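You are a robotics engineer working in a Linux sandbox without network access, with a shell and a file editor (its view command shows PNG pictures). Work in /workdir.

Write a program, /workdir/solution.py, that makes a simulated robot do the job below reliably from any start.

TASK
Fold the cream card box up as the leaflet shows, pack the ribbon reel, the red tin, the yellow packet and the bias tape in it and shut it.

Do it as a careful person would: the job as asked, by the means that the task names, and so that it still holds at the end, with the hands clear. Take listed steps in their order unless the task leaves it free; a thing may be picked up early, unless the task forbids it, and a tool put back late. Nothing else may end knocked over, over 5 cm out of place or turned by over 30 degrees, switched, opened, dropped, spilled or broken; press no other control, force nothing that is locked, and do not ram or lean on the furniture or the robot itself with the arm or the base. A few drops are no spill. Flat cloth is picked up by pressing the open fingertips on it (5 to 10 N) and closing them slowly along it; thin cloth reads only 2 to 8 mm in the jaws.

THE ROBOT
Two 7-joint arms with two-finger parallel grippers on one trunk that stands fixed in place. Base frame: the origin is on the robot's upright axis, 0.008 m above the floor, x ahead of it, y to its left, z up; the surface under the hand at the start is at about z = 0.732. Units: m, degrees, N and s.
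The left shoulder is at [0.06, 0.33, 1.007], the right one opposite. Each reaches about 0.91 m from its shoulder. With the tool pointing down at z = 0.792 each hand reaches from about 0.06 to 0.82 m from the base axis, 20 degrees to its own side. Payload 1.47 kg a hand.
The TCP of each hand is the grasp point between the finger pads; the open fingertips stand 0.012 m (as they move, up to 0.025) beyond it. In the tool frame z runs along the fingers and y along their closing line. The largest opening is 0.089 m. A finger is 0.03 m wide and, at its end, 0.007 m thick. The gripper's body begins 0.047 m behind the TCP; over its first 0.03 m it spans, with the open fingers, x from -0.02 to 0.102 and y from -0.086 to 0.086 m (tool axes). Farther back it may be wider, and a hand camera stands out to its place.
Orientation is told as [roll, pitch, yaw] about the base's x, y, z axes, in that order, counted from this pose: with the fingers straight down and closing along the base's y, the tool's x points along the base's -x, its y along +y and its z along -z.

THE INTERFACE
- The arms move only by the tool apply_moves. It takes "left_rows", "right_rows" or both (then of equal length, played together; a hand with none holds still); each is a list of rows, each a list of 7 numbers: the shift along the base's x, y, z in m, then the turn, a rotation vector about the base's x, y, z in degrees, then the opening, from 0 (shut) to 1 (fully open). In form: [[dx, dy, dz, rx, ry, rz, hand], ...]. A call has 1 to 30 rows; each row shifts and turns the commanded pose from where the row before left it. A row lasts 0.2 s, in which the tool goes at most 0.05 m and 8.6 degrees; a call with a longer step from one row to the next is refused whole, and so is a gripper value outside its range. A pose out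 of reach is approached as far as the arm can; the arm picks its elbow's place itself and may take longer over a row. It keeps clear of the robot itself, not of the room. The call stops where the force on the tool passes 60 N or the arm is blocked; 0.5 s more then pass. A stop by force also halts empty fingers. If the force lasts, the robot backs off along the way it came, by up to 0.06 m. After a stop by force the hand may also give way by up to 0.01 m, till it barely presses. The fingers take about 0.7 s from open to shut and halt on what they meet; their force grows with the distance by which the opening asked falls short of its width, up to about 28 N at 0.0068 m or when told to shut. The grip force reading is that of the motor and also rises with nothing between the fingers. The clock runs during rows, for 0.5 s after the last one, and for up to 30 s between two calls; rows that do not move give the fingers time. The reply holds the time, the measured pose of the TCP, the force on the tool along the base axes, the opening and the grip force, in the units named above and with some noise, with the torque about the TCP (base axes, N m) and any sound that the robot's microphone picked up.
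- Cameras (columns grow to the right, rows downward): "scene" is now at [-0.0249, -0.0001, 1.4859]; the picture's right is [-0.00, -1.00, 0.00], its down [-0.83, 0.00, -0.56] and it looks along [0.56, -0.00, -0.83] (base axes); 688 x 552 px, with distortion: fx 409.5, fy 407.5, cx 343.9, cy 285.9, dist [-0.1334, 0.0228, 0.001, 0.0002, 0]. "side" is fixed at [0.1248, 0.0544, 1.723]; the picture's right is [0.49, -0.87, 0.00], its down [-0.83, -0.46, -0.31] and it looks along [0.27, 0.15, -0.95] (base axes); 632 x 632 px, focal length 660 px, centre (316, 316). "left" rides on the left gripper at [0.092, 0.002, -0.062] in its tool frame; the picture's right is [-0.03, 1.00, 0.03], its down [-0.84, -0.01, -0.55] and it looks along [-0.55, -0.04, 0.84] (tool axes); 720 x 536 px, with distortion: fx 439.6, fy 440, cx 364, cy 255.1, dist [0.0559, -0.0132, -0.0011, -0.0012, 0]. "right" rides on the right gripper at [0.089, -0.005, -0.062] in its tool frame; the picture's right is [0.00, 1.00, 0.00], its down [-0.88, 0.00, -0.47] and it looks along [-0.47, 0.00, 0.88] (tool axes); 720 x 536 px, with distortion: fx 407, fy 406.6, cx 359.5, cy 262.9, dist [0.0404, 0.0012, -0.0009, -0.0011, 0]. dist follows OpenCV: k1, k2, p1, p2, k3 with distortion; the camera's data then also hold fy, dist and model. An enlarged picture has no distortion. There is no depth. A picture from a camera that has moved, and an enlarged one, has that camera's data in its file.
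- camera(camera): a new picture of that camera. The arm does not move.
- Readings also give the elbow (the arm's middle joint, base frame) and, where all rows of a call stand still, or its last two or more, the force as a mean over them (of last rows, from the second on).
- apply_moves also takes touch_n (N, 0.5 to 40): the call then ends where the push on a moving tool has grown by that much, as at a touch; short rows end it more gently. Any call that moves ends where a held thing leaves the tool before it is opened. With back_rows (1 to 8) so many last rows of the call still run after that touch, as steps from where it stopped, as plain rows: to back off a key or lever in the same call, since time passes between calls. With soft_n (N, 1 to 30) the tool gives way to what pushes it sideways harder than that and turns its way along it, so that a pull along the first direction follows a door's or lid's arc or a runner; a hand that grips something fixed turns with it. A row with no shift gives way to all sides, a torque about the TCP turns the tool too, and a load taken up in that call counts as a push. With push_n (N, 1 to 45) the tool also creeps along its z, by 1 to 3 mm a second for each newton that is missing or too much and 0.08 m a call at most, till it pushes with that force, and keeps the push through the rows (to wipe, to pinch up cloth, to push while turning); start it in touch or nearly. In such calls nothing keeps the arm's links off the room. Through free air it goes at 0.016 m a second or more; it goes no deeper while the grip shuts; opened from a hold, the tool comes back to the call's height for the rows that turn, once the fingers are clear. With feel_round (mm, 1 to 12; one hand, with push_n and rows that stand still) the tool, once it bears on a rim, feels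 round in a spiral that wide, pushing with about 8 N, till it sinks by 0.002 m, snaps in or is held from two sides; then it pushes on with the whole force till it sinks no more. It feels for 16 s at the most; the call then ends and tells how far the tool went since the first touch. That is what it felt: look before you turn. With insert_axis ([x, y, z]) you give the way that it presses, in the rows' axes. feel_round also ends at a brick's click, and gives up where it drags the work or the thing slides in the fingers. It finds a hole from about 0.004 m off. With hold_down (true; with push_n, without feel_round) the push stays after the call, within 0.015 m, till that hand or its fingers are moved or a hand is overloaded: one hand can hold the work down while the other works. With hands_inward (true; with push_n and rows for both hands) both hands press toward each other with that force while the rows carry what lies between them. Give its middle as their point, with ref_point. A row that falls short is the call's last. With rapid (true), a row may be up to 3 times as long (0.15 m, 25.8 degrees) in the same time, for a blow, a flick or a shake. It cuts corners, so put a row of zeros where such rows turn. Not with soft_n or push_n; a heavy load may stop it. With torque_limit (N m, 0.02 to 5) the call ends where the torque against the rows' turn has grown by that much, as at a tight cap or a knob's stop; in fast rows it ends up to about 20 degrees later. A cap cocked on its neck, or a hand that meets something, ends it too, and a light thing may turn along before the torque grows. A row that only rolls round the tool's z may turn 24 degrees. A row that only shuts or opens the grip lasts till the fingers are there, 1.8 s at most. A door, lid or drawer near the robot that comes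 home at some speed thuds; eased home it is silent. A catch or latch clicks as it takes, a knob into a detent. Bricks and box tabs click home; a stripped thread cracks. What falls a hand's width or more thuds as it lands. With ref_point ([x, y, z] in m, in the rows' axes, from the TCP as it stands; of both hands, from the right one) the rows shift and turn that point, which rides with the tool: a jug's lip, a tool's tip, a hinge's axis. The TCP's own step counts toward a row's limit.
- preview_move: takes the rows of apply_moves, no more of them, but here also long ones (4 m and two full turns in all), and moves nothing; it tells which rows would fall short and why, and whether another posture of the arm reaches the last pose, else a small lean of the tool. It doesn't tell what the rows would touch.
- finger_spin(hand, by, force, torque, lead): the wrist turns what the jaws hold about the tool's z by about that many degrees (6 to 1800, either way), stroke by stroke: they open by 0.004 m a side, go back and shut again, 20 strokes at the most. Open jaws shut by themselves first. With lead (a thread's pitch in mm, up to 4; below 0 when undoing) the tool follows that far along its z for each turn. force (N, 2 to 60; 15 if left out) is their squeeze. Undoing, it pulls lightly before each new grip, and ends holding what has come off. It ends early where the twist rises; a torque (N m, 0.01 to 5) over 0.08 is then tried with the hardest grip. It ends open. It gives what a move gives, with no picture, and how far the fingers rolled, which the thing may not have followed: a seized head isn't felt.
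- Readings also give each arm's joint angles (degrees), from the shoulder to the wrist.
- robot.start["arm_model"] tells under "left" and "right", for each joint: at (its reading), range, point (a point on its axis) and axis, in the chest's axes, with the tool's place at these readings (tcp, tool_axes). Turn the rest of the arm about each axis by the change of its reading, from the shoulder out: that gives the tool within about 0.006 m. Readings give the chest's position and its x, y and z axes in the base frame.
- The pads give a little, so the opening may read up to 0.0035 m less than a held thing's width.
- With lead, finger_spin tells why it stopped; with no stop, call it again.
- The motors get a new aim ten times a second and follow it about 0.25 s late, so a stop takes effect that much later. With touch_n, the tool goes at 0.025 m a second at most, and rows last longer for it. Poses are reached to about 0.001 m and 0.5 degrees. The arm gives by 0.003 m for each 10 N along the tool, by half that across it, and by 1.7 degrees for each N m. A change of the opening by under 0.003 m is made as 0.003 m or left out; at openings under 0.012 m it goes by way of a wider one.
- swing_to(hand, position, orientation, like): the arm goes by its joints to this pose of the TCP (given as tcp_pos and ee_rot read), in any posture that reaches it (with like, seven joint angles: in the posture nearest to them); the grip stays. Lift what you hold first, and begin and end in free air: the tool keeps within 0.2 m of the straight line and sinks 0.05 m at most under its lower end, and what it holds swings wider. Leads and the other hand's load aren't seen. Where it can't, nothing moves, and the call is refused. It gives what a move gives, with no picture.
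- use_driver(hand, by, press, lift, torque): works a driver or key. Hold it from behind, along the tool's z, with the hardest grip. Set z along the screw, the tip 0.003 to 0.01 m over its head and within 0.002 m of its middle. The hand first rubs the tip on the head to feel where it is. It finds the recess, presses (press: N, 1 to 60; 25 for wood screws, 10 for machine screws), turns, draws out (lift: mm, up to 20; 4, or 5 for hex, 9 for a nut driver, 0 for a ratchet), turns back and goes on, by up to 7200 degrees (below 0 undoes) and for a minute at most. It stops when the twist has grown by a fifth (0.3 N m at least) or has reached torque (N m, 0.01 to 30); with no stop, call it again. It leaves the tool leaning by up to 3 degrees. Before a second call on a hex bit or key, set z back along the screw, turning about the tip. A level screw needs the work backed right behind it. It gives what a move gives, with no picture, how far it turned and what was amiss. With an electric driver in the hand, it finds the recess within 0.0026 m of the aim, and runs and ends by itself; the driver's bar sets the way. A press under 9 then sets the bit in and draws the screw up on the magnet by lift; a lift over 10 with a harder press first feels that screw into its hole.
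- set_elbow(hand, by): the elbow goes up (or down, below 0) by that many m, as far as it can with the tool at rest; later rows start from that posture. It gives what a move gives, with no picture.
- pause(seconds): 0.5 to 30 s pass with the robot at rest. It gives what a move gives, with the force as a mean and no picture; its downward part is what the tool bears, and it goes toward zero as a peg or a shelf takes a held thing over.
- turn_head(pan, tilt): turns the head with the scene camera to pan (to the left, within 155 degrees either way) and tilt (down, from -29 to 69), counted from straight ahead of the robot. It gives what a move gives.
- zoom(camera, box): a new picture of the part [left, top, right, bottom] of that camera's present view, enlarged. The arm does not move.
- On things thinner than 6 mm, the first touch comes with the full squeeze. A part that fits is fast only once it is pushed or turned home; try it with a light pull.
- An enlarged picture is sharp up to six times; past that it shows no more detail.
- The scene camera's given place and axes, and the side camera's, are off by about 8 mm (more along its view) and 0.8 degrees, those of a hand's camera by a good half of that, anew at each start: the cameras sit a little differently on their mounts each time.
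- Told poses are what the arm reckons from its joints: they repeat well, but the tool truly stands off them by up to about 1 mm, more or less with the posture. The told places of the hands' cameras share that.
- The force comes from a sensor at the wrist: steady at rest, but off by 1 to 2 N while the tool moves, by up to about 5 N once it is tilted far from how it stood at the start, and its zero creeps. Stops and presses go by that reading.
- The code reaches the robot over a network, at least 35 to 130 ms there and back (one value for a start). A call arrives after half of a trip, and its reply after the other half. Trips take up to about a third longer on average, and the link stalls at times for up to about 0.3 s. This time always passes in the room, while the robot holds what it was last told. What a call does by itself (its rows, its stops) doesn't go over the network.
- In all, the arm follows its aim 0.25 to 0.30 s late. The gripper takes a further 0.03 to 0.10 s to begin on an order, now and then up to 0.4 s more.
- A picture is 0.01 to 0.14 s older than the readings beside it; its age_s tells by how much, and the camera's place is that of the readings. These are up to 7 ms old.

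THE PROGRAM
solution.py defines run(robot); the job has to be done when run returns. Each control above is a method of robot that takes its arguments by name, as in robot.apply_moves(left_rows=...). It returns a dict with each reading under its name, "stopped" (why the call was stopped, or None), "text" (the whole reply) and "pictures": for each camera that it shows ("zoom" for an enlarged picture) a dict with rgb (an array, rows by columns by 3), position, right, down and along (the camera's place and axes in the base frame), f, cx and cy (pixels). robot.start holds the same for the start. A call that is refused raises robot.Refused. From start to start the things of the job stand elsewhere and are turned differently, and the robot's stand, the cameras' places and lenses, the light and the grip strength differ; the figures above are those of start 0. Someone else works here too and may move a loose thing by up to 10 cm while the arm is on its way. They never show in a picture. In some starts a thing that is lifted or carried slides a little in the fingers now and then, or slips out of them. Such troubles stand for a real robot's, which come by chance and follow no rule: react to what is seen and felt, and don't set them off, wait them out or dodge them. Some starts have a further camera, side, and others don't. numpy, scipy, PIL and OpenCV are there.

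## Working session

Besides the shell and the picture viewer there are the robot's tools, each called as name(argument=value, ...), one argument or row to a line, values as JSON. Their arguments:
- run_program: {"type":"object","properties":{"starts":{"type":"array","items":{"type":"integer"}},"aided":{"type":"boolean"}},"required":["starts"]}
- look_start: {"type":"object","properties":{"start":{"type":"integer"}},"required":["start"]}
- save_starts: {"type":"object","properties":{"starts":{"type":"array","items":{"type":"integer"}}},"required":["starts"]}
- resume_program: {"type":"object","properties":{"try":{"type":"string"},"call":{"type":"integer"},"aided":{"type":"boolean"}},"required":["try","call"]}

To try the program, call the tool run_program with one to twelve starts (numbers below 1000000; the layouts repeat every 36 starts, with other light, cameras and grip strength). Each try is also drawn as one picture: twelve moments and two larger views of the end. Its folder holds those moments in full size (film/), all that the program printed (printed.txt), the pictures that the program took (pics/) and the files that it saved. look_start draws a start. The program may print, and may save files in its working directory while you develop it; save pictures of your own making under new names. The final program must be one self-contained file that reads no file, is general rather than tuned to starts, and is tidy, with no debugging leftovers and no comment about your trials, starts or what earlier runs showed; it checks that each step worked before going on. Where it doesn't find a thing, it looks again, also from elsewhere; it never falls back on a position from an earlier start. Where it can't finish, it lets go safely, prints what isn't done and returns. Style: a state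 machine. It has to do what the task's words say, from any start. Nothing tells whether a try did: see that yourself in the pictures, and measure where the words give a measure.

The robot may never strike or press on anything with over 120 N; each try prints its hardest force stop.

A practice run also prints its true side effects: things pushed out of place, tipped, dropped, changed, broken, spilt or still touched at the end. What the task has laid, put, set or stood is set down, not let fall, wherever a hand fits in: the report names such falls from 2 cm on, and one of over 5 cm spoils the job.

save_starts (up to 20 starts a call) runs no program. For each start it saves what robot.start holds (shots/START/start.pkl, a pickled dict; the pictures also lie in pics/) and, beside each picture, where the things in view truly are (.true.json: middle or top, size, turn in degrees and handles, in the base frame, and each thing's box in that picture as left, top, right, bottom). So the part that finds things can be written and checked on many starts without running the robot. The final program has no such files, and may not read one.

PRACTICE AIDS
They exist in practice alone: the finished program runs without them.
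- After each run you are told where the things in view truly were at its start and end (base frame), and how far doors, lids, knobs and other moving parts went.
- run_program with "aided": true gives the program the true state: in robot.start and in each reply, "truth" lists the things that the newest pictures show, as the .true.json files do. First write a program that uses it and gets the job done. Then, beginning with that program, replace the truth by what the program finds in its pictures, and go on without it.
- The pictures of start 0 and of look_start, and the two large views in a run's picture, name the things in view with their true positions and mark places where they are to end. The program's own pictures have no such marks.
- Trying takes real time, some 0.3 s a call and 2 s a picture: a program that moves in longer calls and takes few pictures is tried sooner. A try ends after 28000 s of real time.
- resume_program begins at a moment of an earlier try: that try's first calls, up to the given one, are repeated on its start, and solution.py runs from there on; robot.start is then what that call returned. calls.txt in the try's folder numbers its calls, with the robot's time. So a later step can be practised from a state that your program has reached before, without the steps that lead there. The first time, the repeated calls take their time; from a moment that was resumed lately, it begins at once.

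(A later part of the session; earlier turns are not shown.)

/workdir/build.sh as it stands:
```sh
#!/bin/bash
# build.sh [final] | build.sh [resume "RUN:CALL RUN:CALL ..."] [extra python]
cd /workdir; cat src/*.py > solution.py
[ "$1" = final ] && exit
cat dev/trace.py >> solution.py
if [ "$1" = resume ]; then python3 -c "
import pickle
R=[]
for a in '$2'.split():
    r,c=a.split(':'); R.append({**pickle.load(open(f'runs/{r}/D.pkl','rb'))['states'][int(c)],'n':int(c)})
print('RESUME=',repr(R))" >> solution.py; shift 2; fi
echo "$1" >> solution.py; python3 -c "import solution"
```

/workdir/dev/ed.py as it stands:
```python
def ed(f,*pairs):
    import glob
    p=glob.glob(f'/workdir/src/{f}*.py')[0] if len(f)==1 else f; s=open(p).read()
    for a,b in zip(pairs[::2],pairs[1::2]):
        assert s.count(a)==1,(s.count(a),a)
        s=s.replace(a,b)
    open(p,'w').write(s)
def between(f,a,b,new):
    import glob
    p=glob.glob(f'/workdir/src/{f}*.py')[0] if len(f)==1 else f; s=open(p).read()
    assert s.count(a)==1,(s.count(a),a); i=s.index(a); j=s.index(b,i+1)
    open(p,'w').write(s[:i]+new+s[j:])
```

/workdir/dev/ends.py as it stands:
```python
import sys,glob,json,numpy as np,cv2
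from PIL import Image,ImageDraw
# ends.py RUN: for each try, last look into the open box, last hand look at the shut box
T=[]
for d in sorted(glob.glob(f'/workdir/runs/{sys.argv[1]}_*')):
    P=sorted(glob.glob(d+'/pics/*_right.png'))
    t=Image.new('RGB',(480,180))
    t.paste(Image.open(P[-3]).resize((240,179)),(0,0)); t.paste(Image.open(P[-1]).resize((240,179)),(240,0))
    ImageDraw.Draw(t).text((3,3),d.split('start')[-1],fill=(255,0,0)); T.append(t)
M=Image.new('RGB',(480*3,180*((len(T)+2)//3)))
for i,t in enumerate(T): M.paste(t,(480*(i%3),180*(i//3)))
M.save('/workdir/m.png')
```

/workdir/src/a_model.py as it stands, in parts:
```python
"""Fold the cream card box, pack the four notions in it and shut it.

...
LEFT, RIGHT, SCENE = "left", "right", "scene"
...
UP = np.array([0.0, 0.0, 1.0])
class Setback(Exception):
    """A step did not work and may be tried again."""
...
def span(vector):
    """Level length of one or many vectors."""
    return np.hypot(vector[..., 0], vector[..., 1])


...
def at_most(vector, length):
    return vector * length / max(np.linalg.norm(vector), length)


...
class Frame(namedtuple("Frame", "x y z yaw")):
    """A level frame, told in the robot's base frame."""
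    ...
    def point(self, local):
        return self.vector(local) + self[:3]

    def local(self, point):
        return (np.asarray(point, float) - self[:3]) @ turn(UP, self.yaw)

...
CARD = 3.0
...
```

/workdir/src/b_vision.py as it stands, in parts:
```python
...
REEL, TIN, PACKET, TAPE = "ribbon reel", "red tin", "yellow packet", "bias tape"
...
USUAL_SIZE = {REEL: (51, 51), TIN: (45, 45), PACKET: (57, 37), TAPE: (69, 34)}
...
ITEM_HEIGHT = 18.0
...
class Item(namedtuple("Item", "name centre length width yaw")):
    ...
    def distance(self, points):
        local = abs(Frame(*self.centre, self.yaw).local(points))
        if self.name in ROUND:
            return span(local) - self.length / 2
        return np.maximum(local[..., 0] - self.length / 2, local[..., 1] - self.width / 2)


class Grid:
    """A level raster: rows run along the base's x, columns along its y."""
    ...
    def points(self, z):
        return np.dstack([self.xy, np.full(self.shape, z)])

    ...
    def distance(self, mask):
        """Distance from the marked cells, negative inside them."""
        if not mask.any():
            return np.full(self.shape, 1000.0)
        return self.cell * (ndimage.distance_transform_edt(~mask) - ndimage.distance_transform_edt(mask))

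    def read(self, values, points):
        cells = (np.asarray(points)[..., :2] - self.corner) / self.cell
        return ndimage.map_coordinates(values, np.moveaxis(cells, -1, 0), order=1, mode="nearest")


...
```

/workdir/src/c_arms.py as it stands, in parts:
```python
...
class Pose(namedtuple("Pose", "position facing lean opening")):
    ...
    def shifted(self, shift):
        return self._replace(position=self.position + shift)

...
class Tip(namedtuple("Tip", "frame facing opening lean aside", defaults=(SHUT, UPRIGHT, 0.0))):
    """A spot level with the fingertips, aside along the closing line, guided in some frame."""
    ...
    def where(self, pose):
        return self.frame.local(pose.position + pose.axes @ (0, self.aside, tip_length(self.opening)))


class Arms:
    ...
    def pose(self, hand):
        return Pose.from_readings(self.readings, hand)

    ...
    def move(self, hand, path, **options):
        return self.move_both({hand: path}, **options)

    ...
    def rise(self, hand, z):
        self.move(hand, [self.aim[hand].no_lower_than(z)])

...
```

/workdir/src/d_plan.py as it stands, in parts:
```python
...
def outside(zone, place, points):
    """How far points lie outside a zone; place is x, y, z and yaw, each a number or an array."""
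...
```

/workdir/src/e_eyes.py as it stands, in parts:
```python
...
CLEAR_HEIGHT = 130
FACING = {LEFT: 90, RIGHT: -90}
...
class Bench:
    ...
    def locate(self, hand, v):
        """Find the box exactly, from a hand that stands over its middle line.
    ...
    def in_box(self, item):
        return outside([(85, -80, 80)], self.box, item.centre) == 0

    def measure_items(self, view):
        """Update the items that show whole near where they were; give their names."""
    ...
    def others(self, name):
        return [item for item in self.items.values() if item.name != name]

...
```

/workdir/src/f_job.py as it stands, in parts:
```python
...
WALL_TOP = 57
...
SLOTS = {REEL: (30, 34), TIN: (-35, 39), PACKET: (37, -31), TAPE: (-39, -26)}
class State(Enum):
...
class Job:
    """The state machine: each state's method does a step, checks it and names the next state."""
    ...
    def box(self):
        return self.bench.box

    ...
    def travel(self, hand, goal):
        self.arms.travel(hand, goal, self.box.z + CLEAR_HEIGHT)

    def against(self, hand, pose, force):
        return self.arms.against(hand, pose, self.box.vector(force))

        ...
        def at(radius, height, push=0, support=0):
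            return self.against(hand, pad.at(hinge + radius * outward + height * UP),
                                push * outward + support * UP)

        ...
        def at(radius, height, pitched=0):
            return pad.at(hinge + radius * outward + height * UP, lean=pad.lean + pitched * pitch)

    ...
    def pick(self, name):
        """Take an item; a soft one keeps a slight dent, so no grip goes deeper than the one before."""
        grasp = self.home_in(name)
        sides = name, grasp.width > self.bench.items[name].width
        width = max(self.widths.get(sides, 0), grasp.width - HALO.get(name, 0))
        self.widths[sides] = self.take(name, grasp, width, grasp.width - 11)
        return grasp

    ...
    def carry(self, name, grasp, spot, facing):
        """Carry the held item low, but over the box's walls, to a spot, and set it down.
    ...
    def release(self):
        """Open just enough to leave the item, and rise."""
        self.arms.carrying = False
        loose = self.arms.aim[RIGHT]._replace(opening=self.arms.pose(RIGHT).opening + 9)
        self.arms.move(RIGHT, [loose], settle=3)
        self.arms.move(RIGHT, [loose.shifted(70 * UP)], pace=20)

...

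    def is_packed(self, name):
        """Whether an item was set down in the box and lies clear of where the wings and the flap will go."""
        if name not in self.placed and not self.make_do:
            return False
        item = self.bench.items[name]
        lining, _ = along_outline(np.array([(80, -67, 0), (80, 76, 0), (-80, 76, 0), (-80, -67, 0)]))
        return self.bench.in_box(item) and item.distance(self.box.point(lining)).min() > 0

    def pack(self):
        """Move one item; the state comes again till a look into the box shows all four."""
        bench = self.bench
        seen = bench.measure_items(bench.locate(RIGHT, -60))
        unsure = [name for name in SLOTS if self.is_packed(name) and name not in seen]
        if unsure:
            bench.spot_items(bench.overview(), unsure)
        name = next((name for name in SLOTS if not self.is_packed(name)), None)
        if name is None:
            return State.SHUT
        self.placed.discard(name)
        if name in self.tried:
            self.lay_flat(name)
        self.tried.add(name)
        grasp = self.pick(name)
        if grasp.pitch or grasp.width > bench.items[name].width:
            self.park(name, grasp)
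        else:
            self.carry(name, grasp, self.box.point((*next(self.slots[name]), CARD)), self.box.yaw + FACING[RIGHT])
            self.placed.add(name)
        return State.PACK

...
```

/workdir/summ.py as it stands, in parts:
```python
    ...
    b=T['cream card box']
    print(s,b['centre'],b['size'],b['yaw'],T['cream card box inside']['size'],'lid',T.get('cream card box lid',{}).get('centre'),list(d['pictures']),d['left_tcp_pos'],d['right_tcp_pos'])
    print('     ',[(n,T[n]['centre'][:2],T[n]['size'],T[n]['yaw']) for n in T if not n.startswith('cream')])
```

```bash
cd /workdir; python3 dev/ends.py 190; cp m.png m2.png; ls runs/190_start1187/pics | grep png | tr '\n' ' '; cat src/e_eyes.py src/d_plan.py
```

```text
000_left.png 000_right.png 000_scene.png 000_side.png 004_scene.png 005_zoom.png 006_scene.png 007_zoom.png 018_right.png 022_left.png 025_left.png 031_right.png 035_right.png 048_right.png 051_right.png 065_left.png 083_left.png 087_left.png 095_left.png 116_left.png 134_left.png 145_left.png 155_left.png 160_right.png 167_right.png 178_right.png 191_right.png 225_right.png 233_right.png 235_left.png 242_left.png 259_left.png 277_left.png 280_left.png 289_left.png 305_right.png 331_scene.png 332_zoom.png 334_right.png 337_right.png 340_right.png 348_right.png 352_right.png 355_right.png 367_scene.png 368_zoom.png 370_right.png 374_scene.png 375_zoom.png 377_right.png 380_right.png 383_right.png 393_scene.png 394_zoom.png 396_right.png 400_scene.png 401_zoom.png 403_right.png 406_right.png 409_right.png 419_scene.png 420_zoom.png 422_right.png 426_scene.png 427_zoom.png 429_right.png 432_right.png 435_right.png 438_right.png 448_scene.png 449_zoom.png 451_right.png 455_scene.png 456_zoom.png 458_right.png 461_right.png 464_right.png 474_scene.png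 475_zoom.png 478_right.png 481_right.png 484_right.png 492_right.png 495_right.png 498_right.png 507_right.png 511_scene.png 512_zoom.png 515_scene.png 516_zoom.png 518_right.png 521_right.png 524_right.png 528_scene.png 529_zoom.png 533_right.png 537_scene.png 538_zoom.png 541_right.png 545_scene.png 546_zoom.png 549_right.png 553_scene.png 554_zoom.png 557_right.png 566_scene.png 567_zoom.png 569_right.png 573_scene.png 574_zoom.png 576_right.png 579_right.png 583_scene.png 584_zoom.png 588_right.png 592_scene.png 593_zoom.png 596_right.png 600_scene.png 601_zoom.png 604_right.png 608_scene.png 609_zoom.png 612_right.png 616_scene.png 617_zoom.png 621_right.png 630_scene.png 631_zoom.png 634_right.png 638_scene.png 639_zoom.png 641_right.png 644_right.png 647_right.png 651_scene.png 652_zoom.png 655_right.png 659_scene.png 660_zoom.png 664_right.png 668_scene.png 669_zoom.png 672_right.png 676_scene.png 677_zoom.png 680_right.png 689_scene.png 690_zoom.png 692_right.png 696_scene.png 697_zoom.png 699_right.png 703_right.png 707_scene.png 708_zoom.png 711_right.png 715_scene.png 716_zoom.png 720_right.png 724_scene.png 725_zoom.png 728_right.png 732_scene.png 733_zoom.png 737_right.png 741_scene.png 742_zoom.png 745_right.png 754_scene.png 755_zoom.png 758_right.png 762_scene.png 763_zoom.png 765_right.png 768_right.png 772_scene.png 773_zoom.png 776_right.png 780_scene.png 781_zoom.png 784_right.png 787_right.png 790_right.png 794_scene.png 795_zoom.png 799_right.png 808_scene.png 809_zoom.png 811_right.png 815_scene.png 816_zoom.png 819_right.png 822_right.png 826_scene.png 827_zoom.png 830_right.png 834_scene.png 835_zoom.png 838_right.png 842_scene.png 843_zoom.png 846_right.png 850_scene.png 851_zoom.png 855_right.png 859_scene.png 860_zoom.png 863_right.png 

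# ---------------------------------------------------------------- keeping track of things

CLEAR_HEIGHT = 130
FACING = {LEFT: 90, RIGHT: -90}
HEAD_POSES = ((0, 56), (20, 52), (-20, 52), (0, 42))
TABLE_TOP = circle((600, 40, TABLE_Z), 600)
LOOKOUT = np.array([500, -200, TABLE_Z + 290])


class Bench:
    """What is known of the table, the box and the items, and the looks that keep it true."""

    def __init__(self, arms):
        self.arms = arms
        self.cameras, self.folds, self.items = {}, {}, {}
        self.box = Frame(520, 100, TABLE_Z, 0)
        self.room = self.from_obstacles = None
        self.head_poses = itertools.cycle(HEAD_POSES)

    def view(self, camera):
        return View(self.cameras[camera], self.arms.call("camera", camera=camera)["pictures"][camera])

    def head_view(self, outline):
        """An enlarged picture, from the head, of what lies within an outline."""
        scene = self.view(SCENE)
        pixels = scene.project(outline)
        corners = np.clip([pixels.min(0), pixels.max(0)], 0, scene.rgb.shape[1::-1])
        reply = self.arms.call("zoom", camera=SCENE, box=corners.astype(int).ravel().tolist())
        return View(scene.camera, reply["pictures"]["zoom"])

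    def turn_head(self):
        pan, tilt = next(self.head_poses)
        self.arms.call("turn_head", pan=pan, tilt=tilt)

    def view_from(self, hand, position, facing):
        position = within_reach(hand, position, UPRIGHT_REACH)
        pose = Pose(position, allowed_facing(hand, position, facing), UPRIGHT, OPEN)
        self.arms.travel(hand, pose, self.box.z + CLEAR_HEIGHT)
        return self.view(hand)

    def view_over(self, hand, v):
        return self.view_from(hand, self.box.point((0, v, 190)), self.box.yaw + FACING[hand])

    def overview(self):
        for hand in HANDS:
            self.arms.stand_aside(hand)
        return self.head_view(TABLE_TOP)

    def further_views(self):
        """The table with the head turned this way and that, and then from the right hand."""
        for _ in HEAD_POSES[1:]:
            self.turn_head()
            yield self.overview()
        yield self.view_from(RIGHT, LOOKOUT, FACING[RIGHT])

    def survey(self):
        """Find the flat blank, feel its height, calibrate the cameras on it and map the table."""
        self.cameras = {SCENE: Camera(1), LEFT: Camera(0.6), RIGHT: Camera(0.6)}
        scene = self.overview()
        ahead = abs(WORKSPACE.xy - (560, 120)).max(-1) <= 260
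        scene.learn_colours(ahead, ahead)
        self.box = search_box(scene, Frame(520, 100, TABLE_Z, 0), {}, 350, 180)
        if fit_box(scene, self.box, {}).match.share < 0.3:
            raise Setback("the blank is not in view")
        views = [self.head_view(circle(self.box.point((0, 60, 0)), 330))]
        self.box = self.box._replace(z=self.feel_height())
        from_blank = distance_from_blank(self.box)
        for hand, v, facing in ((RIGHT, -150, -90), (LEFT, 150, -70), (LEFT, 130, 90)):
            views.append(self.view_from(hand, self.box.point((-30, v, 210)), self.box.yaw + facing))
            views[-1].learn_colours(from_blank < -25, from_blank < 90)
        matches = [view.match(sight_box(view, self.box, {}, 70, 6).box, {}, 20) for view in views]
        for reach in (16, 8, 4, 3, 3):
            self.box, misfit = calibrate([match for match in matches if match.share > 0.3], self.box)
            matches = [view.match(self.box, {}, reach) for view in views]
        if misfit > 1.5 or sum(match.share > 0.3 for match in matches) < 3:
            raise Setback("the views of the blank disagree")
        self.room, self.from_obstacles = map_table(scene, self.box)
        self.spot_items(scene, SLOTS)

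    def feel_height(self):
        tip = Tip(self.box, FACING[LEFT])
        self.arms.travel(LEFT, tip.at((-30, 50, 35)), self.box.z + CLEAR_HEIGHT)
        if not self.arms.move(LEFT, [tip.at((-30, 50, -25))], pace=3, touch_n=3):
            raise Setback("the finger did not meet the blank")
        height = self.box.z + tip.where(self.arms.pose(LEFT))[2] - CARD
        self.arms.rise(LEFT, height + CLEAR_HEIGHT)
        self.arms.stand_aside(LEFT)
        return height

    def on_table(self, grid):
        return WORKSPACE.read(self.room, grid.xy) > -5

    def spot_items(self, scene, names):
        """Rough places of items; one that does not show in the scene is looked for from elsewhere."""
        grid = Grid((550, 0), 500, 2)
        for view in itertools.chain([scene], self.further_views()):
            found = {name: find_item(view, name, self.box.z, grid, self.on_table(grid)) for name in names}
            for name, item in found.items():
                if item:
                    self.items[name] = item._replace(length=USUAL_SIZE[name][0], width=USUAL_SIZE[name][1])
            names = [name for name, item in found.items() if not item]
            if not names:
                return
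        raise Setback("cannot see the " + " or the ".join(names))

    def locate(self, hand, v):
        """Find the box exactly, from a hand that stands over its middle line.

        Less of its outline has to show where that only confirms its place.
        """
        for _ in range(3):
            view = self.view_over(hand, v)
            box, match, doubt = sight_box(view, self.box, self.folds, 110, 21)
            shift = span(np.subtract(box, self.box))
            if match.share < (0.2 if shift < 6 else 0.33) or doubt > 3:
                break
            self.box = box
            if shift < 20:
                return view
        raise Setback("the box is not where it was")

    def check_fold(self, name, least, hand, v):
        """See that a panel which was folded square has stayed up."""
        self.folds[name] = 89
        view = self.locate(hand, v)
        self.folds[name] = measure_fold(view, self.box, self.folds, name)
        if self.folds[name] < least:
            raise Setback(f"the {name[0]} sprang back")

    def check_lid(self):
        """See from the head that the back wall and the lid have stayed up."""
        scene = self.overview()
        self.folds = max(({**self.folds, "back": angle, "lid": angle / 3} for angle in range(0, 71, 3)),
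                         key=lambda folds: scene.match(self.box, folds, 3).share)
        if self.folds["back"] < 33:
            raise Setback("the lid fell back")

    def find_again(self):
        """Look for the box from the head, with both hands out of the way."""
        scene = self.overview()
        box, match, _ = sight_box(scene, self.box, self.folds, 200, 60)
        if match.share > 0.2:
            self.box = box

    def in_box(self, item):
        return outside([(85, -80, 80)], self.box, item.centre) == 0

    def measure_items(self, view):
        """Update the items that show whole near where they were; give their names."""
        seen = []
        for name, known in self.items.items():
            grid = Grid(known.centre, 150, 1)
            item = find_item(view, name, self.box.z + CARD * self.in_box(known), grid, self.on_table(grid))
            if item and item.whole and view.shows(item.centre + UP * ITEM_HEIGHT, item.length / 2 + 4):
                self.items[name] = item
                seen.append(name)
        return seen

    def middle_of(self, name):
        """An item's middle in the box frame, as the head and the right hand see it together, or None."""
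        scene = self.overview()
        self.spot_items(scene, [name])
        centre = self.items[name].centre
        views = [scene, self.view_from(RIGHT, centre + 190 * UP, self.box.yaw + FACING[RIGHT])]
        grid = Grid(centre, 100, 1)
        middle = find_middle(views, name, self.box.z, grid, self.on_table(grid))
        return None if middle is None else self.box.local(middle)

    def others(self, name):
        return [item for item in self.items.values() if item.name != name]

    def note_obstacle(self, spot):
        """Keep later parking spots half a hand's radius off this one."""
        around = span(WORKSPACE.xy - spot[:2]) + HAND_RADIUS / 2
        self.from_obstacles = np.minimum(self.from_obstacles, around)

    def from_walls(self, points):
        """Level distance of points from the parts of the box that stand up."""
        if "front" not in self.folds:
            return np.full(len(points), 100.0)
        local = self.box.local(points)
        tray = abs(np.maximum(abs(local[:, 0]) - 86, abs(local[:, 1]) - 78)) - 4
        return np.minimum(tray, outside([(88, 100, 320)], self.box, points))


# ---------------------------------------------------------------- planning the table

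# Zones are lists of rectangles in the box frame: half width in u, least and greatest v.
# reaches: a hand, a point that it works at, its facing there, its greatest distance from the shoulder.
# supports: a point, and how far inside the free table top it has to lie.
# brink: a point that is pried at, on the table or beyond it, but not at its very edge.
Stage = namedtuple("Stage", "card work reaches supports brink")
TRAY_STAGE = Stage(
    card=[(143, -142, 158), (100, -212, 0), (130, 0, 335)],
    work=[(165, -160, 160), (100, -205, 0), (35, -228, 0)],
    reaches=[(RIGHT, (86, -48), -90, 690), (RIGHT, (0, -30), -90, 640), (RIGHT, (-86, -48), -90, 690),
             (LEFT, (130, 40), 90, 690), (LEFT, (0, 45), 90, 640), (LEFT, (-100, 16), 90, 690)],
    supports=[((0, -60), 85), ((0, 60), 85), ((0, -138), 50), ((0, 200), 20),
              ((165, -160), 15), ((165, 0), 15), ((165, 160), 15), ((130, 280), 15), ((65, 335), 10)],
    brink=(-143, 16))
LID_STAGE = Stage(
    card=[(95, -110, 135), (130, 135, 335)],
    work=[(190, 110, 280), (35, 0, 355)],
    reaches=[(RIGHT, (0, 168), -90, 650), (LEFT, (90, 214), 90, 690), (LEFT, (-90, 214), 90, 690),
             (LEFT, (0, 380), 0, 690), (LEFT, (0, 0), 0, 690)],
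    supports=[((0, -60), 85), ((0, 60), 85), ((0, 168), 60), ((0, 280), 30),
              ((100, -90), 20), ((155, 140), 15), ((155, 280), 15), ((65, 355), 10)],
    brink=(-130, 214))
MIN_REACH, UPRIGHT_REACH = 270, 670
HAND_RADIUS = 120


def outside(zone, place, points):
    """How far points lie outside a zone; place is x, y, z and yaw, each a number or an array."""
    x, y, _, yaw = place
    dx, dy = points[..., 0] - x, points[..., 1] - y
    u, v = dx * cos(yaw) + dy * sin(yaw), dy * cos(yaw) - dx * sin(yaw)
    return np.min([np.hypot(np.maximum(abs(u) - half, 0), v - np.clip(v, low, high))
                   for half, low, high in zone], axis=0)


def clearance(stage, box, place, points):
    """How clear points stay of sliding the box to a place and of working on it there."""
    way = [[a + share * (b - a) for a, b in zip(box, place)] for share in np.linspace(0, 1, 6)]
    return np.min([outside(stage.work, place, points)]
                  + [outside(stage.card, step, points) for step in way], axis=0)


def choose_place(stage, box, room, items):
    """Where the box should lie for a stage: in reach, on the table, with little to clear away."""
    grid = np.mgrid[330:700:10, -150:300:10, -45:46:5].reshape(3, -1)
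    x, y, yaw = np.c_[(box.x, box.y, box.yaw), grid]

    def spot(u, v):
        return np.stack([x + u * cos(yaw) - v * sin(yaw), y + u * sin(yaw) + v * cos(yaw), 0 * x], -1)

    fault = sum(np.maximum(margin - WORKSPACE.read(room, spot(*point)), 0)
                for point, margin in stage.supports)
    fault += np.maximum(20 - abs(WORKSPACE.read(room, spot(*stage.brink))), 0)
    for hand, point, facing, reach in stage.reaches:
        distance = span(spot(*point) - SHOULDER[hand])
        fault += abs(distance - np.clip(distance, MIN_REACH, reach))
        fault += 5 * np.maximum(abs(wrist_twist(hand, spot(*point), yaw + facing)) - MAX_TWIST, 0)
    slide = np.hypot(x - box.x, y - box.y) + 2 * abs(yaw - box.yaw)
    cost = 10 * fault + 0.3 * slide + 40 * (slide > 0) + abs(yaw - 5)
    for item in items:
        cost += 40 * (clearance(stage, box, (x, y, box.z, yaw), item.centre) < item.length / 2 + 8)
    best = cost.argmin()
    return Frame(x[best], y[best], box.z, yaw[best])


def choose_parking(item, others, room, clear, from_obstacles):
    """A free spot on the table for an item.

    clear tells each cell's distance from the box's way, from_obstacles that from what the hand could meet.
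    """
    cells = WORKSPACE.points(item.centre[2])
    distance = span(cells - SHOULDER[RIGHT])
    fault = np.maximum(item.length / 2 + 25 - clear, 0) + 3 * np.maximum(60 - room, 0)
    fault += abs(distance - np.clip(distance, MIN_REACH, UPRIGHT_REACH - 20))
    fault += np.maximum(HAND_RADIUS - from_obstacles, 0)
    for other in others:
        fault += np.maximum((item.length + other.length) / 2 + 35 - span(cells - other.centre), 0)
    cost = 20 * fault + span(cells - item.centre)
    return cells[np.unravel_index(cost.argmin(), cost.shape)]


class Grasp(namedtuple("Grasp", "facing pitch width opening height", defaults=(4,))):
    def at(self, centre):
        """The right hand's pose, with its fingers round an item that stands there."""
        tip = Tip(Frame(*centre, self.facing), 0, self.width, self.pitch * heading(0))
        return tip.at((0, 0, self.height + 15 * abs(sin(self.pitch))))._replace(opening=self.opening)


def choose_grasp(item, others, room, from_obstacles, walls, shunned, former):
    """How to take an item so that the fingers and the hand's body have space.

    walls gives the distance from the box, which the fingers' wide upper links
    have to clear too.  shunned lists facings that did not work.  A former
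    grasp is kept, unless another is much better.
    """
    if item.name in ROUND:
        options = [(facing, item.width) for facing in range(0, 360, 15)]
    else:
        options = [(item.yaw + quarter, item.length if quarter % 180 else item.width)
                   for quarter in range(0, 360, 90)]
    excess = max(0, span(item.centre - SHOULDER[RIGHT]) - UPRIGHT_REACH)
    ranked = []
    for facing, width in options:
        twist = wrist_twist(RIGHT, item.centre, facing)
        pitch = -min(35, excess / 3.5 / cos(twist)) if abs(twist) < 60 and excess > 15 else 0
        short = max(0, excess - 15 + 3.5 * pitch * cos(twist))
        change = min(20, abs(wrap(facing - former.facing))) if former else 0
        hand = Frame(*item.centre, facing)
        body = WORKSPACE.read(from_obstacles, hand.point([(105, 0, 0), (0, 80, 0), (0, -80, 0)])).min()
        for gap in (12, 8, 5):
            opening = min(OPEN, width + 2 * gap)
            fingers, links = (hand.point([(x, side * (opening / 2 + y), 0) for x in (-15, 0, 15)
                                          for y in depths for side in (1, -1)])
                              for depths in ((0, 13), (0, 10, 20, 30)))
            space = min([walls(links).min()] + [other.distance(fingers).min() for other in others])
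            cost = (30 * max(0, 5 - space) + 30 * max(0, 5 - walls(fingers).min()) + 10 * max(0, -25 - body)
                    + 10 * short + 10 * max(0, abs(twist) - MAX_TWIST) + 5 * change
                    + 200 * sum(abs(wrap(facing - tried)) < 20 for tried in shunned)
                    + 2 * max(0, -25 - WORKSPACE.read(room, hand.point([(110, 0, 0)]))[0])
                    + 3 * (width - opening) + 100 * (width > item.width) + 0.1 * abs(twist + 90))
            ranked.append((cost, Grasp(facing, pitch, width, opening)))
    return min(ranked)[1]
```

View /workdir/m2.png

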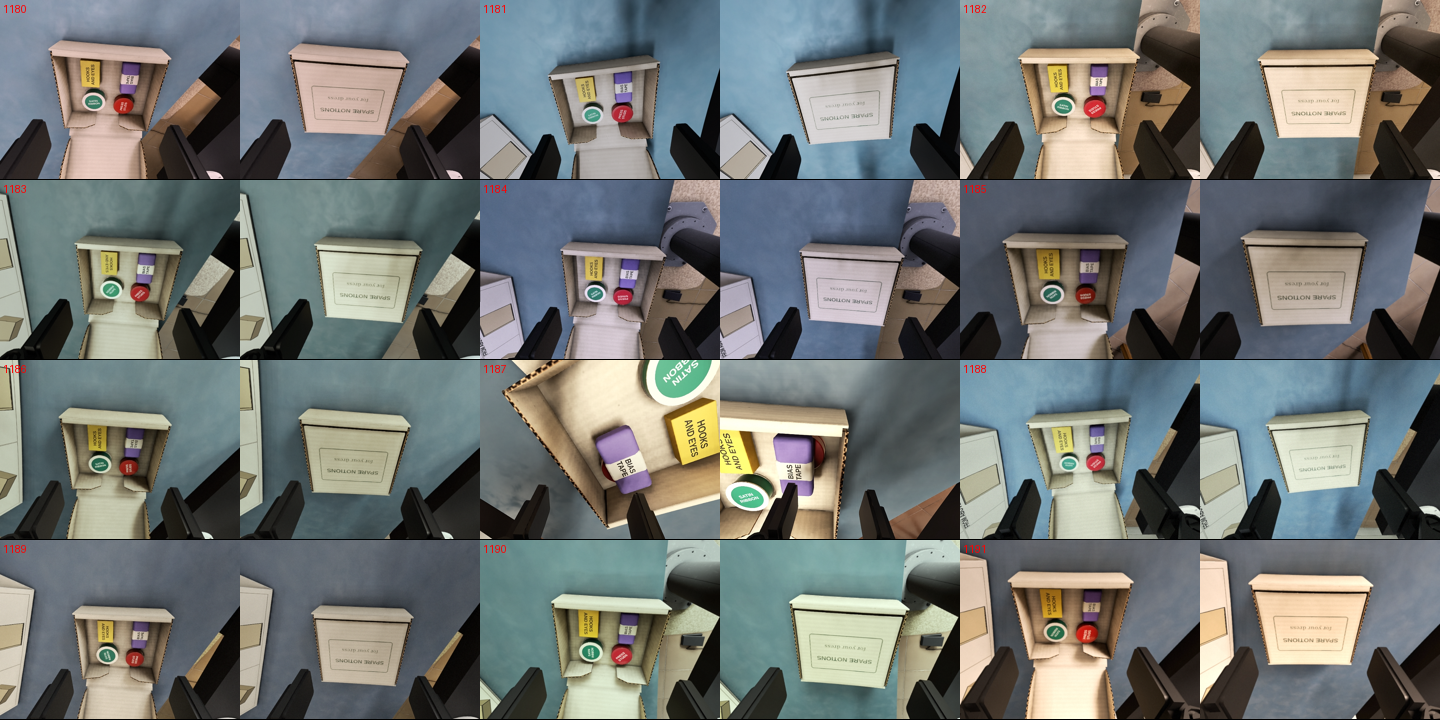

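```bash
cd /workdir && python3 - <<'E'
from PIL import Image, ImageDraw
d='runs/190_start1187/pics/'
ns=('355_right','370_right','377_right','383_right','409_right','438_right','464_right','507_right')
m=Image.new('RGB',(1440,540))
for i,n in enumerate(ns):
    im=Image.open(d+n+'.png').resize((360,270)); ImageDraw.Draw(im).text((4,4),n,fill='red'); m.paste(im,(360*(i%4),270*(i//4)))
m.save('m.png')
E
cat dev/droprim.py; grep -n "def find_item" -A48 src/b_vision.py; grep -n "class Item" -A16 src/*.py | cut -d- -f3-
```

```text
_c=Job.carry
def _carry(self,name,grasp,spot,facing):
    if DROPS.get(name) and self.state is State.PACK and span(self.box.local(spot))<70:
        u,v,f=DROPS[name].pop(0); a=self.arms; s=a.aim[RIGHT]; self.setbacks[State.PACK]=0
        g=grasp._replace(facing=self.box.yaw+f,opening=s.opening).at(self.box.point((u,v,0)))
        a.move(RIGHT,[s.shifted(72*UP)]*2+[g.shifted(72*UP)],pace=20,settle=1); self.release()
        raise Setback('TEST let go %s at %d,%d'%(name,u,v))
    _c(self,name,grasp,spot,facing)
Job.carry=_carry; STOP='shut'; RETRIES[State.PACK]=4
293:def find_item(view, name, z, grid, allowed):
294-    """The footprint of an item that lies flat at height z, found by its colour, or None."""
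295-    mask = find_patch(view, name, z, grid, allowed)
296-    if mask is None:
297-        return None
298-    shape, eye = grid.hull(mask), view.eye
299-    if name in ROUND:
300-        # Only the far and lateral edges are those of the top: the near one may be the side's.
301-        sight = Frame(*eye[:2], z, bearing(shape.mean(0) - eye[:2]))
302-        along, across, _ = sight.local(np.c_[shape, np.full(len(shape), z)]).T
303-        centre = sight.point((along.max() - np.ptp(across) / 2, across.min() + np.ptp(across) / 2, 0))
304-        diameter = (np.ptp(across) + grid.cell) / (REEL_LABEL if name == REEL else 1)
305-        return Item(name, centre, diameter, diameter, 0)
306-    foot = eye[:2] + (shape - eye[:2]) * (eye[2] - z - 2) / (eye[2] - z - ITEM_HEIGHT)
307-    area, shape = cv2.intersectConvexConvex(shape, foot.astype(np.float32))
308-    if area <= 0:
309-        return None
310-    centre, size, yaw = cv2.minAreaRect(shape)
311-    width, length = np.sort(size) + grid.cell
312-    return Item(name, np.array([*centre, z]), length, width, yaw + 90 * (size[1] > size[0]))
313-
314-
315-def distance_from_blank(box):
316-    return WORKSPACE.distance(WORKSPACE.fill([box.point(folded_outline(name, {})) for name in PANELS]))
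317-
318-
319-def map_table(view, box):
320-    """For each cell of the workspace, how far it lies inside the free table top, and how far from the leaflet."""
321-    pixels = view.project(WORKSPACE.points(box.z))
322-    card, table = view.card_and_table(pixels)
323-    light, red, blue = view.tints(pixels)
324-    from_blank = distance_from_blank(box)
325-    beside = table & (from_blank > 10) & (from_blank < 40)
326-    if not beside.any():
327-        raise Setback("no table shows round the blank")
328-    table &= np.hypot(red - np.median(red[beside]), blue - np.median(blue[beside])) < 0.13
329-    table &= light < 1.5 * np.median(light[beside])
330-    labels, _ = ndimage.label(ndimage.binary_opening(table | (from_blank < 10), iterations=2))
331-    top = WORKSPACE.fill([WORKSPACE.hull((labels == labels.flat[from_blank.argmin()]) & table)])
332-    leaflet = ndimage.binary_closing(card & (from_blank > 12), iterations=2)
333-    leaflet = ndimage.binary_propagation(ndimage.binary_erosion(leaflet, iterations=9),
334-                                         mask=ndimage.binary_opening(leaflet, iterations=2))
335-    drawings, _ = ndimage.label(~leaflet)
336-    leaflet |= np.bincount(drawings.ravel())[drawings] < 600
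337-    return WORKSPACE.distance(~top | leaflet), WORKSPACE.distance(ndimage.binary_opening(leaflet & top, iterations=3))
src/b_vision.py:15:class Item(namedtuple("Item", "name centre length width yaw")):
    @property
    def whole(self):
        """Whether the size seen is that of the whole item."""
        return np.allclose((self.length, self.width), USUAL_SIZE[self.name], rtol=0.1, atol=7)

    def distance(self, points):
        local = abs(Frame(*self.centre, self.yaw).local(points))
        if self.name in ROUND:
            return span(local) - self.length / 2
        return np.maximum(local[..., 0] - self.length / 2, local[..., 1] - self.width / 2)


class Grid:
    """A level raster: rows run along the base's x, columns along its y."""

    def __init__(self, centre, radius, cell):
```

View /workdir/m.png

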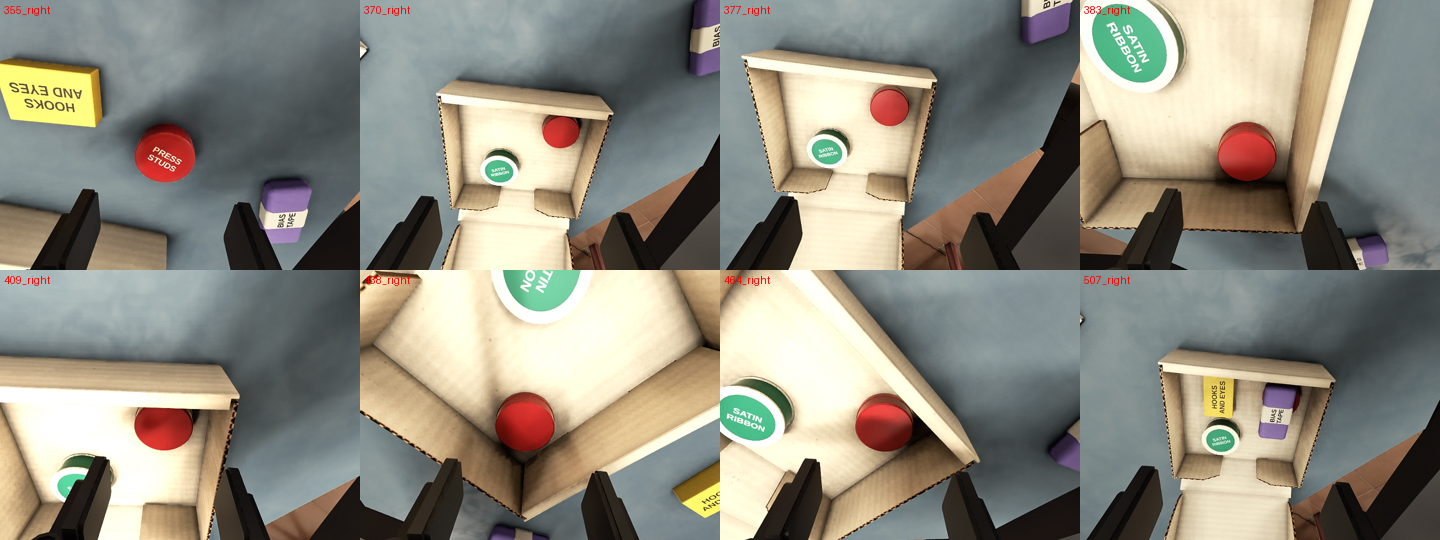

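```bash
cd /workdir && grep -n "class Grid" -A32 src/b_vision.py | cut -d- -f2- | sed -n 4,24p; grep -n "^ITEM_HEIGHT\|^USUAL_SIZE\|^CARD" src/*.py; grep -n "def at_most" -A4 src/a_model.py; grep -n "def span" -A4 src/a_model.py
python3 - <<'E'
exec(open('/workdir/dev/ed.py').read())
ed('d','''class Grasp(namedtuple(''','''def choose_slot(item, others, box, own):
    """Where an item goes in the box: to its own corner, or to the one where least is in its way."""
    floor = Grid(box.point((0, 0, 0)), 120, 3).points(box.z).reshape(-1, 3)
    taken = floor[np.min([other.distance(floor) for other in others], axis=0) < 1]

    def in_the_way(spot):
        from_item = item._replace(centre=spot, yaw=box.yaw + 90).distance(taken)
        from_fingers = outside([(item.width / 2 + 11, -15, 15)], (*spot, box.yaw), taken)
        return np.count_nonzero(np.minimum(from_item, from_fingers) <= 0)

    return min((box.point((u, v, CARD)) for u in (own[0], -own[0]) for v in (own[1], 9 - own[1])), key=in_the_way)


class Grasp(namedtuple(''')
ed('e','''    def note_obstacle(self, spot):''','''    def covered(self, name):
        item = self.items[name]
        return any(other.distance(item.centre) < item.width / 2 - 3 for other in self.others(name))

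    def note_obstacle(self, spot):''')
ed('f','''    def is_packed(self, name):''','''    def draw_from_walls(self, name):
        """With the fingertips lightly on its top, slide an item to where the fingers fit round it."""
        tip, start = Tip(self.box, FACING[RIGHT]), self.box.local(self.bench.items[name].centre) * (1, 1, 0)
        self.travel(RIGHT, tip.at(start + (WALL_TOP + 10) * UP))
        if not self.arms.move(RIGHT, [tip.at(start + (ITEM_HEIGHT + 10) * UP)], pace=3, touch_n=4):
            self.arms.move(RIGHT, [tip.at(start + 12 * UP)], pace=0.6, touch_n=2)
            top = tip.where(self.arms.pose(RIGHT))[2] * UP
            self.arms.move(RIGHT, [self.against(RIGHT, tip.at(spot + top), 3 * UP)
                                   for spot in (start, at_most(start, 30))], pace=3, settle=1)
            self.shunned[name].clear()
        self.arms.rise(RIGHT, self.box.z + CLEAR_HEIGHT)
        self.bench.measure_items(self.bench.locate(RIGHT, -60))

    def is_packed(self, name):''')
ed('f','''        unsure = [name for name in SLOTS if self.is_packed(name) and name not in seen]
''','''        unsure = [name for name in SLOTS if self.is_packed(name) and name not in seen and not bench.covered(name)]
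''')
ed('f','''        self.tried.add(name)
        grasp = self.pick(name)''','''        if self.shunned[name] and bench.in_box(bench.items[name]):
            self.draw_from_walls(name)
        self.tried.add(name)
        grasp = self.pick(name)''')
E
cat > dev/corner.py <<'E'
_c=Job.carry; DROPS={}
def _carry(self,name,grasp,spot,facing):
    if DROPS.get(name) and self.state is State.PACK and span(self.box.local(spot))<70:
        u,v,f=DROPS[name].pop(0); a=self.arms; s=a.aim[RIGHT]; self.setbacks[State.PACK]=0
        g=grasp._replace(facing=self.box.yaw+f,opening=s.opening).at(self.box.point((u,v,0)))
        a.move(RIGHT,[s.shifted(72*UP)]*2+[g.shifted(72*UP)],pace=20,settle=1)
        a.move(RIGHT,[g.shifted(28*UP)],pace=5,touch_n=4); self.release()
        raise Setback('TEST let go %s at %d,%d'%(name,u,v))
    _c(self,name,grasp,spot,facing)
Job.carry=_carry
CASES=[({TIN:[(-48,-38,-90)],PACKET:[(58,-38,-90)]},1),({REEL:[(54,-42,-90)],TAPE:[(-48,-50,0)]},1),({TIN:[(-59,-46,-90)],PACKET:[(50,-46,0)]},1),
 ({TIN:[(-48,-38,-90)]},0),({REEL:[(48,-36,-90)]},0),({REEL:[(-56,-43,-90)],TAPE:[(-63,-37,-90)]},1)]
_run0=run
def run(robot):
    import os,re
    p=np.array(robot.start['left_tcp_pos']); k=min(KEYS,key=lambda k:np.linalg.norm(np.array(KEYS[k])-[t for t in (robot.start['truth'] if isinstance(robot.start['truth'],list) else robot.start['truth']['things']) if t['name']=='cream card box'][0]['centre'][:2]))
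    d,drag=CASES[k]; DROPS.update(d)
    if not drag: Job.draw_from_walls=lambda s,n:None
    _run0(robot)
E
./build.sh "$(cat dev/corner.py)
KEYS={0:(.439,.161),1:(.445,.124),2:(.413,.151),3:(.474,.109),4:(.477,.15),5:(.425,.212)}"
```

```text
    def __init__(self, centre, radius, cell):
        self.corner, self.cell = np.asarray(centre[:2], float) - radius, cell
        self.shape = (int(2 * radius / cell) + 1,) * 2
        self.xy = self.corner + cell * np.moveaxis(np.indices(self.shape), 0, -1)

    def points(self, z):
        return np.dstack([self.xy, np.full(self.shape, z)])

    def fill(self, polygons):
        mask = np.zeros(self.shape, np.uint8)
        for polygon in polygons:
            cells = (polygon[:, :2] - self.corner) / self.cell
            cv2.fillPoly(mask, [np.round(cells[:, ::-1]).astype(np.int32)], 1)
        return mask > 0

    def hull(self, mask):
        return cv2.convexHull(self.xy[mask].astype(np.float32))[:, 0]

    def distance(self, mask):
        """Distance from the marked cells, negative inside them."""
        if not mask.any():
src/a_model.py:90:CARD = 3.0
src/b_vision.py:8:USUAL_SIZE = {REEL: (51, 51), TIN: (45, 45), PACKET: (57, 37), TAPE: (69, 34)}
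src/b_vision.py:11:ITEM_HEIGHT = 18.0
60:def at_most(vector, length):
61-    return vector * length / max(np.linalg.norm(vector), length)
62-
63-
64-def turn(axis, angle):
51:def span(vector):
52-    """Level length of one or many vectors."""
53-    return np.hypot(vector[..., 0], vector[..., 1])
54-
55-
```

```bash
cd /workdir && python3 - <<'E'
exec(open('/workdir/dev/ed.py').read())
ed('f','''            self.carry(name, grasp, self.box.point((*next(self.slots[name]), CARD)), self.box.yaw + FACING[RIGHT])
''','''            slot = choose_slot(bench.items[name], bench.others(name), self.box, next(self.slots[name]))
            self.carry(name, grasp, slot, self.box.yaw + FACING[RIGHT])
''')
E
./build.sh "$(cat dev/corner.py)
KEYS={0:(.439,.161),1:(.445,.124),2:(.413,.151),3:(.474,.109),4:(.477,.15),5:(.425,.212)}"
python3 - <<'E'
# does choose_slot leave ordinary packing unchanged, on all logged item measurements?
import re,glob,numpy as np,solution as S
names={'reel':S.REEL,'tin':S.TIN,'packet':S.PACKET,'tape':S.TAPE}; box=S.Frame(0,0,0,0); n=bad=0
for f in sorted(glob.glob('runs/1[2-8]?_start*/log.txt')):
    for l in open(f):
        if not l.startswith('  # items'): continue
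        its={names[a]:S.Item(names[a],np.array([float(u),float(v),3.]),float(L),float(W),90) for a,u,v,L,W in re.findall(r'(\w+)\((-?\d+),(-?\d+)\|(\d+)x(\d+)',l)}
        inb={k:i for k,i in its.items() if S.span(i.centre[:2]-S.SLOTS[k])<9}
        if not inb or len(inb)==4 or list(inb)!=list(S.SLOTS)[:len(inb)]: continue
        k=list(S.SLOTS)[len(inb)]; it=S.Item(k,np.array([0,-200,0.]),*(np.array(S.USUAL_SIZE[k])*1.08),0)
        s=S.choose_slot(it,list(inb.values()),box,S.SLOTS[k]); n+=1
        if S.span(s[:2]-S.SLOTS[k])>1: bad+=1; print(f,k,s,l[:150].strip())
print(n,bad)
E
```

```text
runs/156_start1106/log.txt red tin [-35. -30.   3.] # items  reel(24,37|48x48 e9) packet(131,-172|58x39 e2)
runs/159_start1109/log.txt red tin [-35. -30.   3.] # items  reel(24,37|47x47 e5) tin(-49,40|37x37 e7) packet(56,-24|49x36 e4) tape(15,-24|82x28 e25)
runs/159_start1109/log.txt red tin [-35. -30.   3.] # items  reel(24,35|49x49 e3) packet(54,-26|49x36 e4) tape(12,-27|82x28 e24)
runs/163_start1111/log.txt red tin [-35. -30.   3.] # items  reel(27,33|53x53 e1) tin(-23,-33|43x43 e2)
runs/163_start1118/log.txt red tin [-35. -30.   3.] # items  reel(23,35|54x54 e9) packet(161,-41|59x40 e2) tape(138,-132|68x32 e2)
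runs/163_start1118/log.txt red tin [-35. -30.   3.] # items  reel(26,38|55x55 e9) tape(139,-133|66x34 e1)
runs/180_start1165/log.txt red tin [-35. -30.   3.] # items  reel(26,33|56x56 e4) packet(186,-102|58x39 e3) tape(241,15|72x34 e4)
runs/181_start1165/log.txt red tin [-35. -30.   3.] # items  reel(27,36|54x54 e5) tape(131,-159|73x37 e3)
217 8
```

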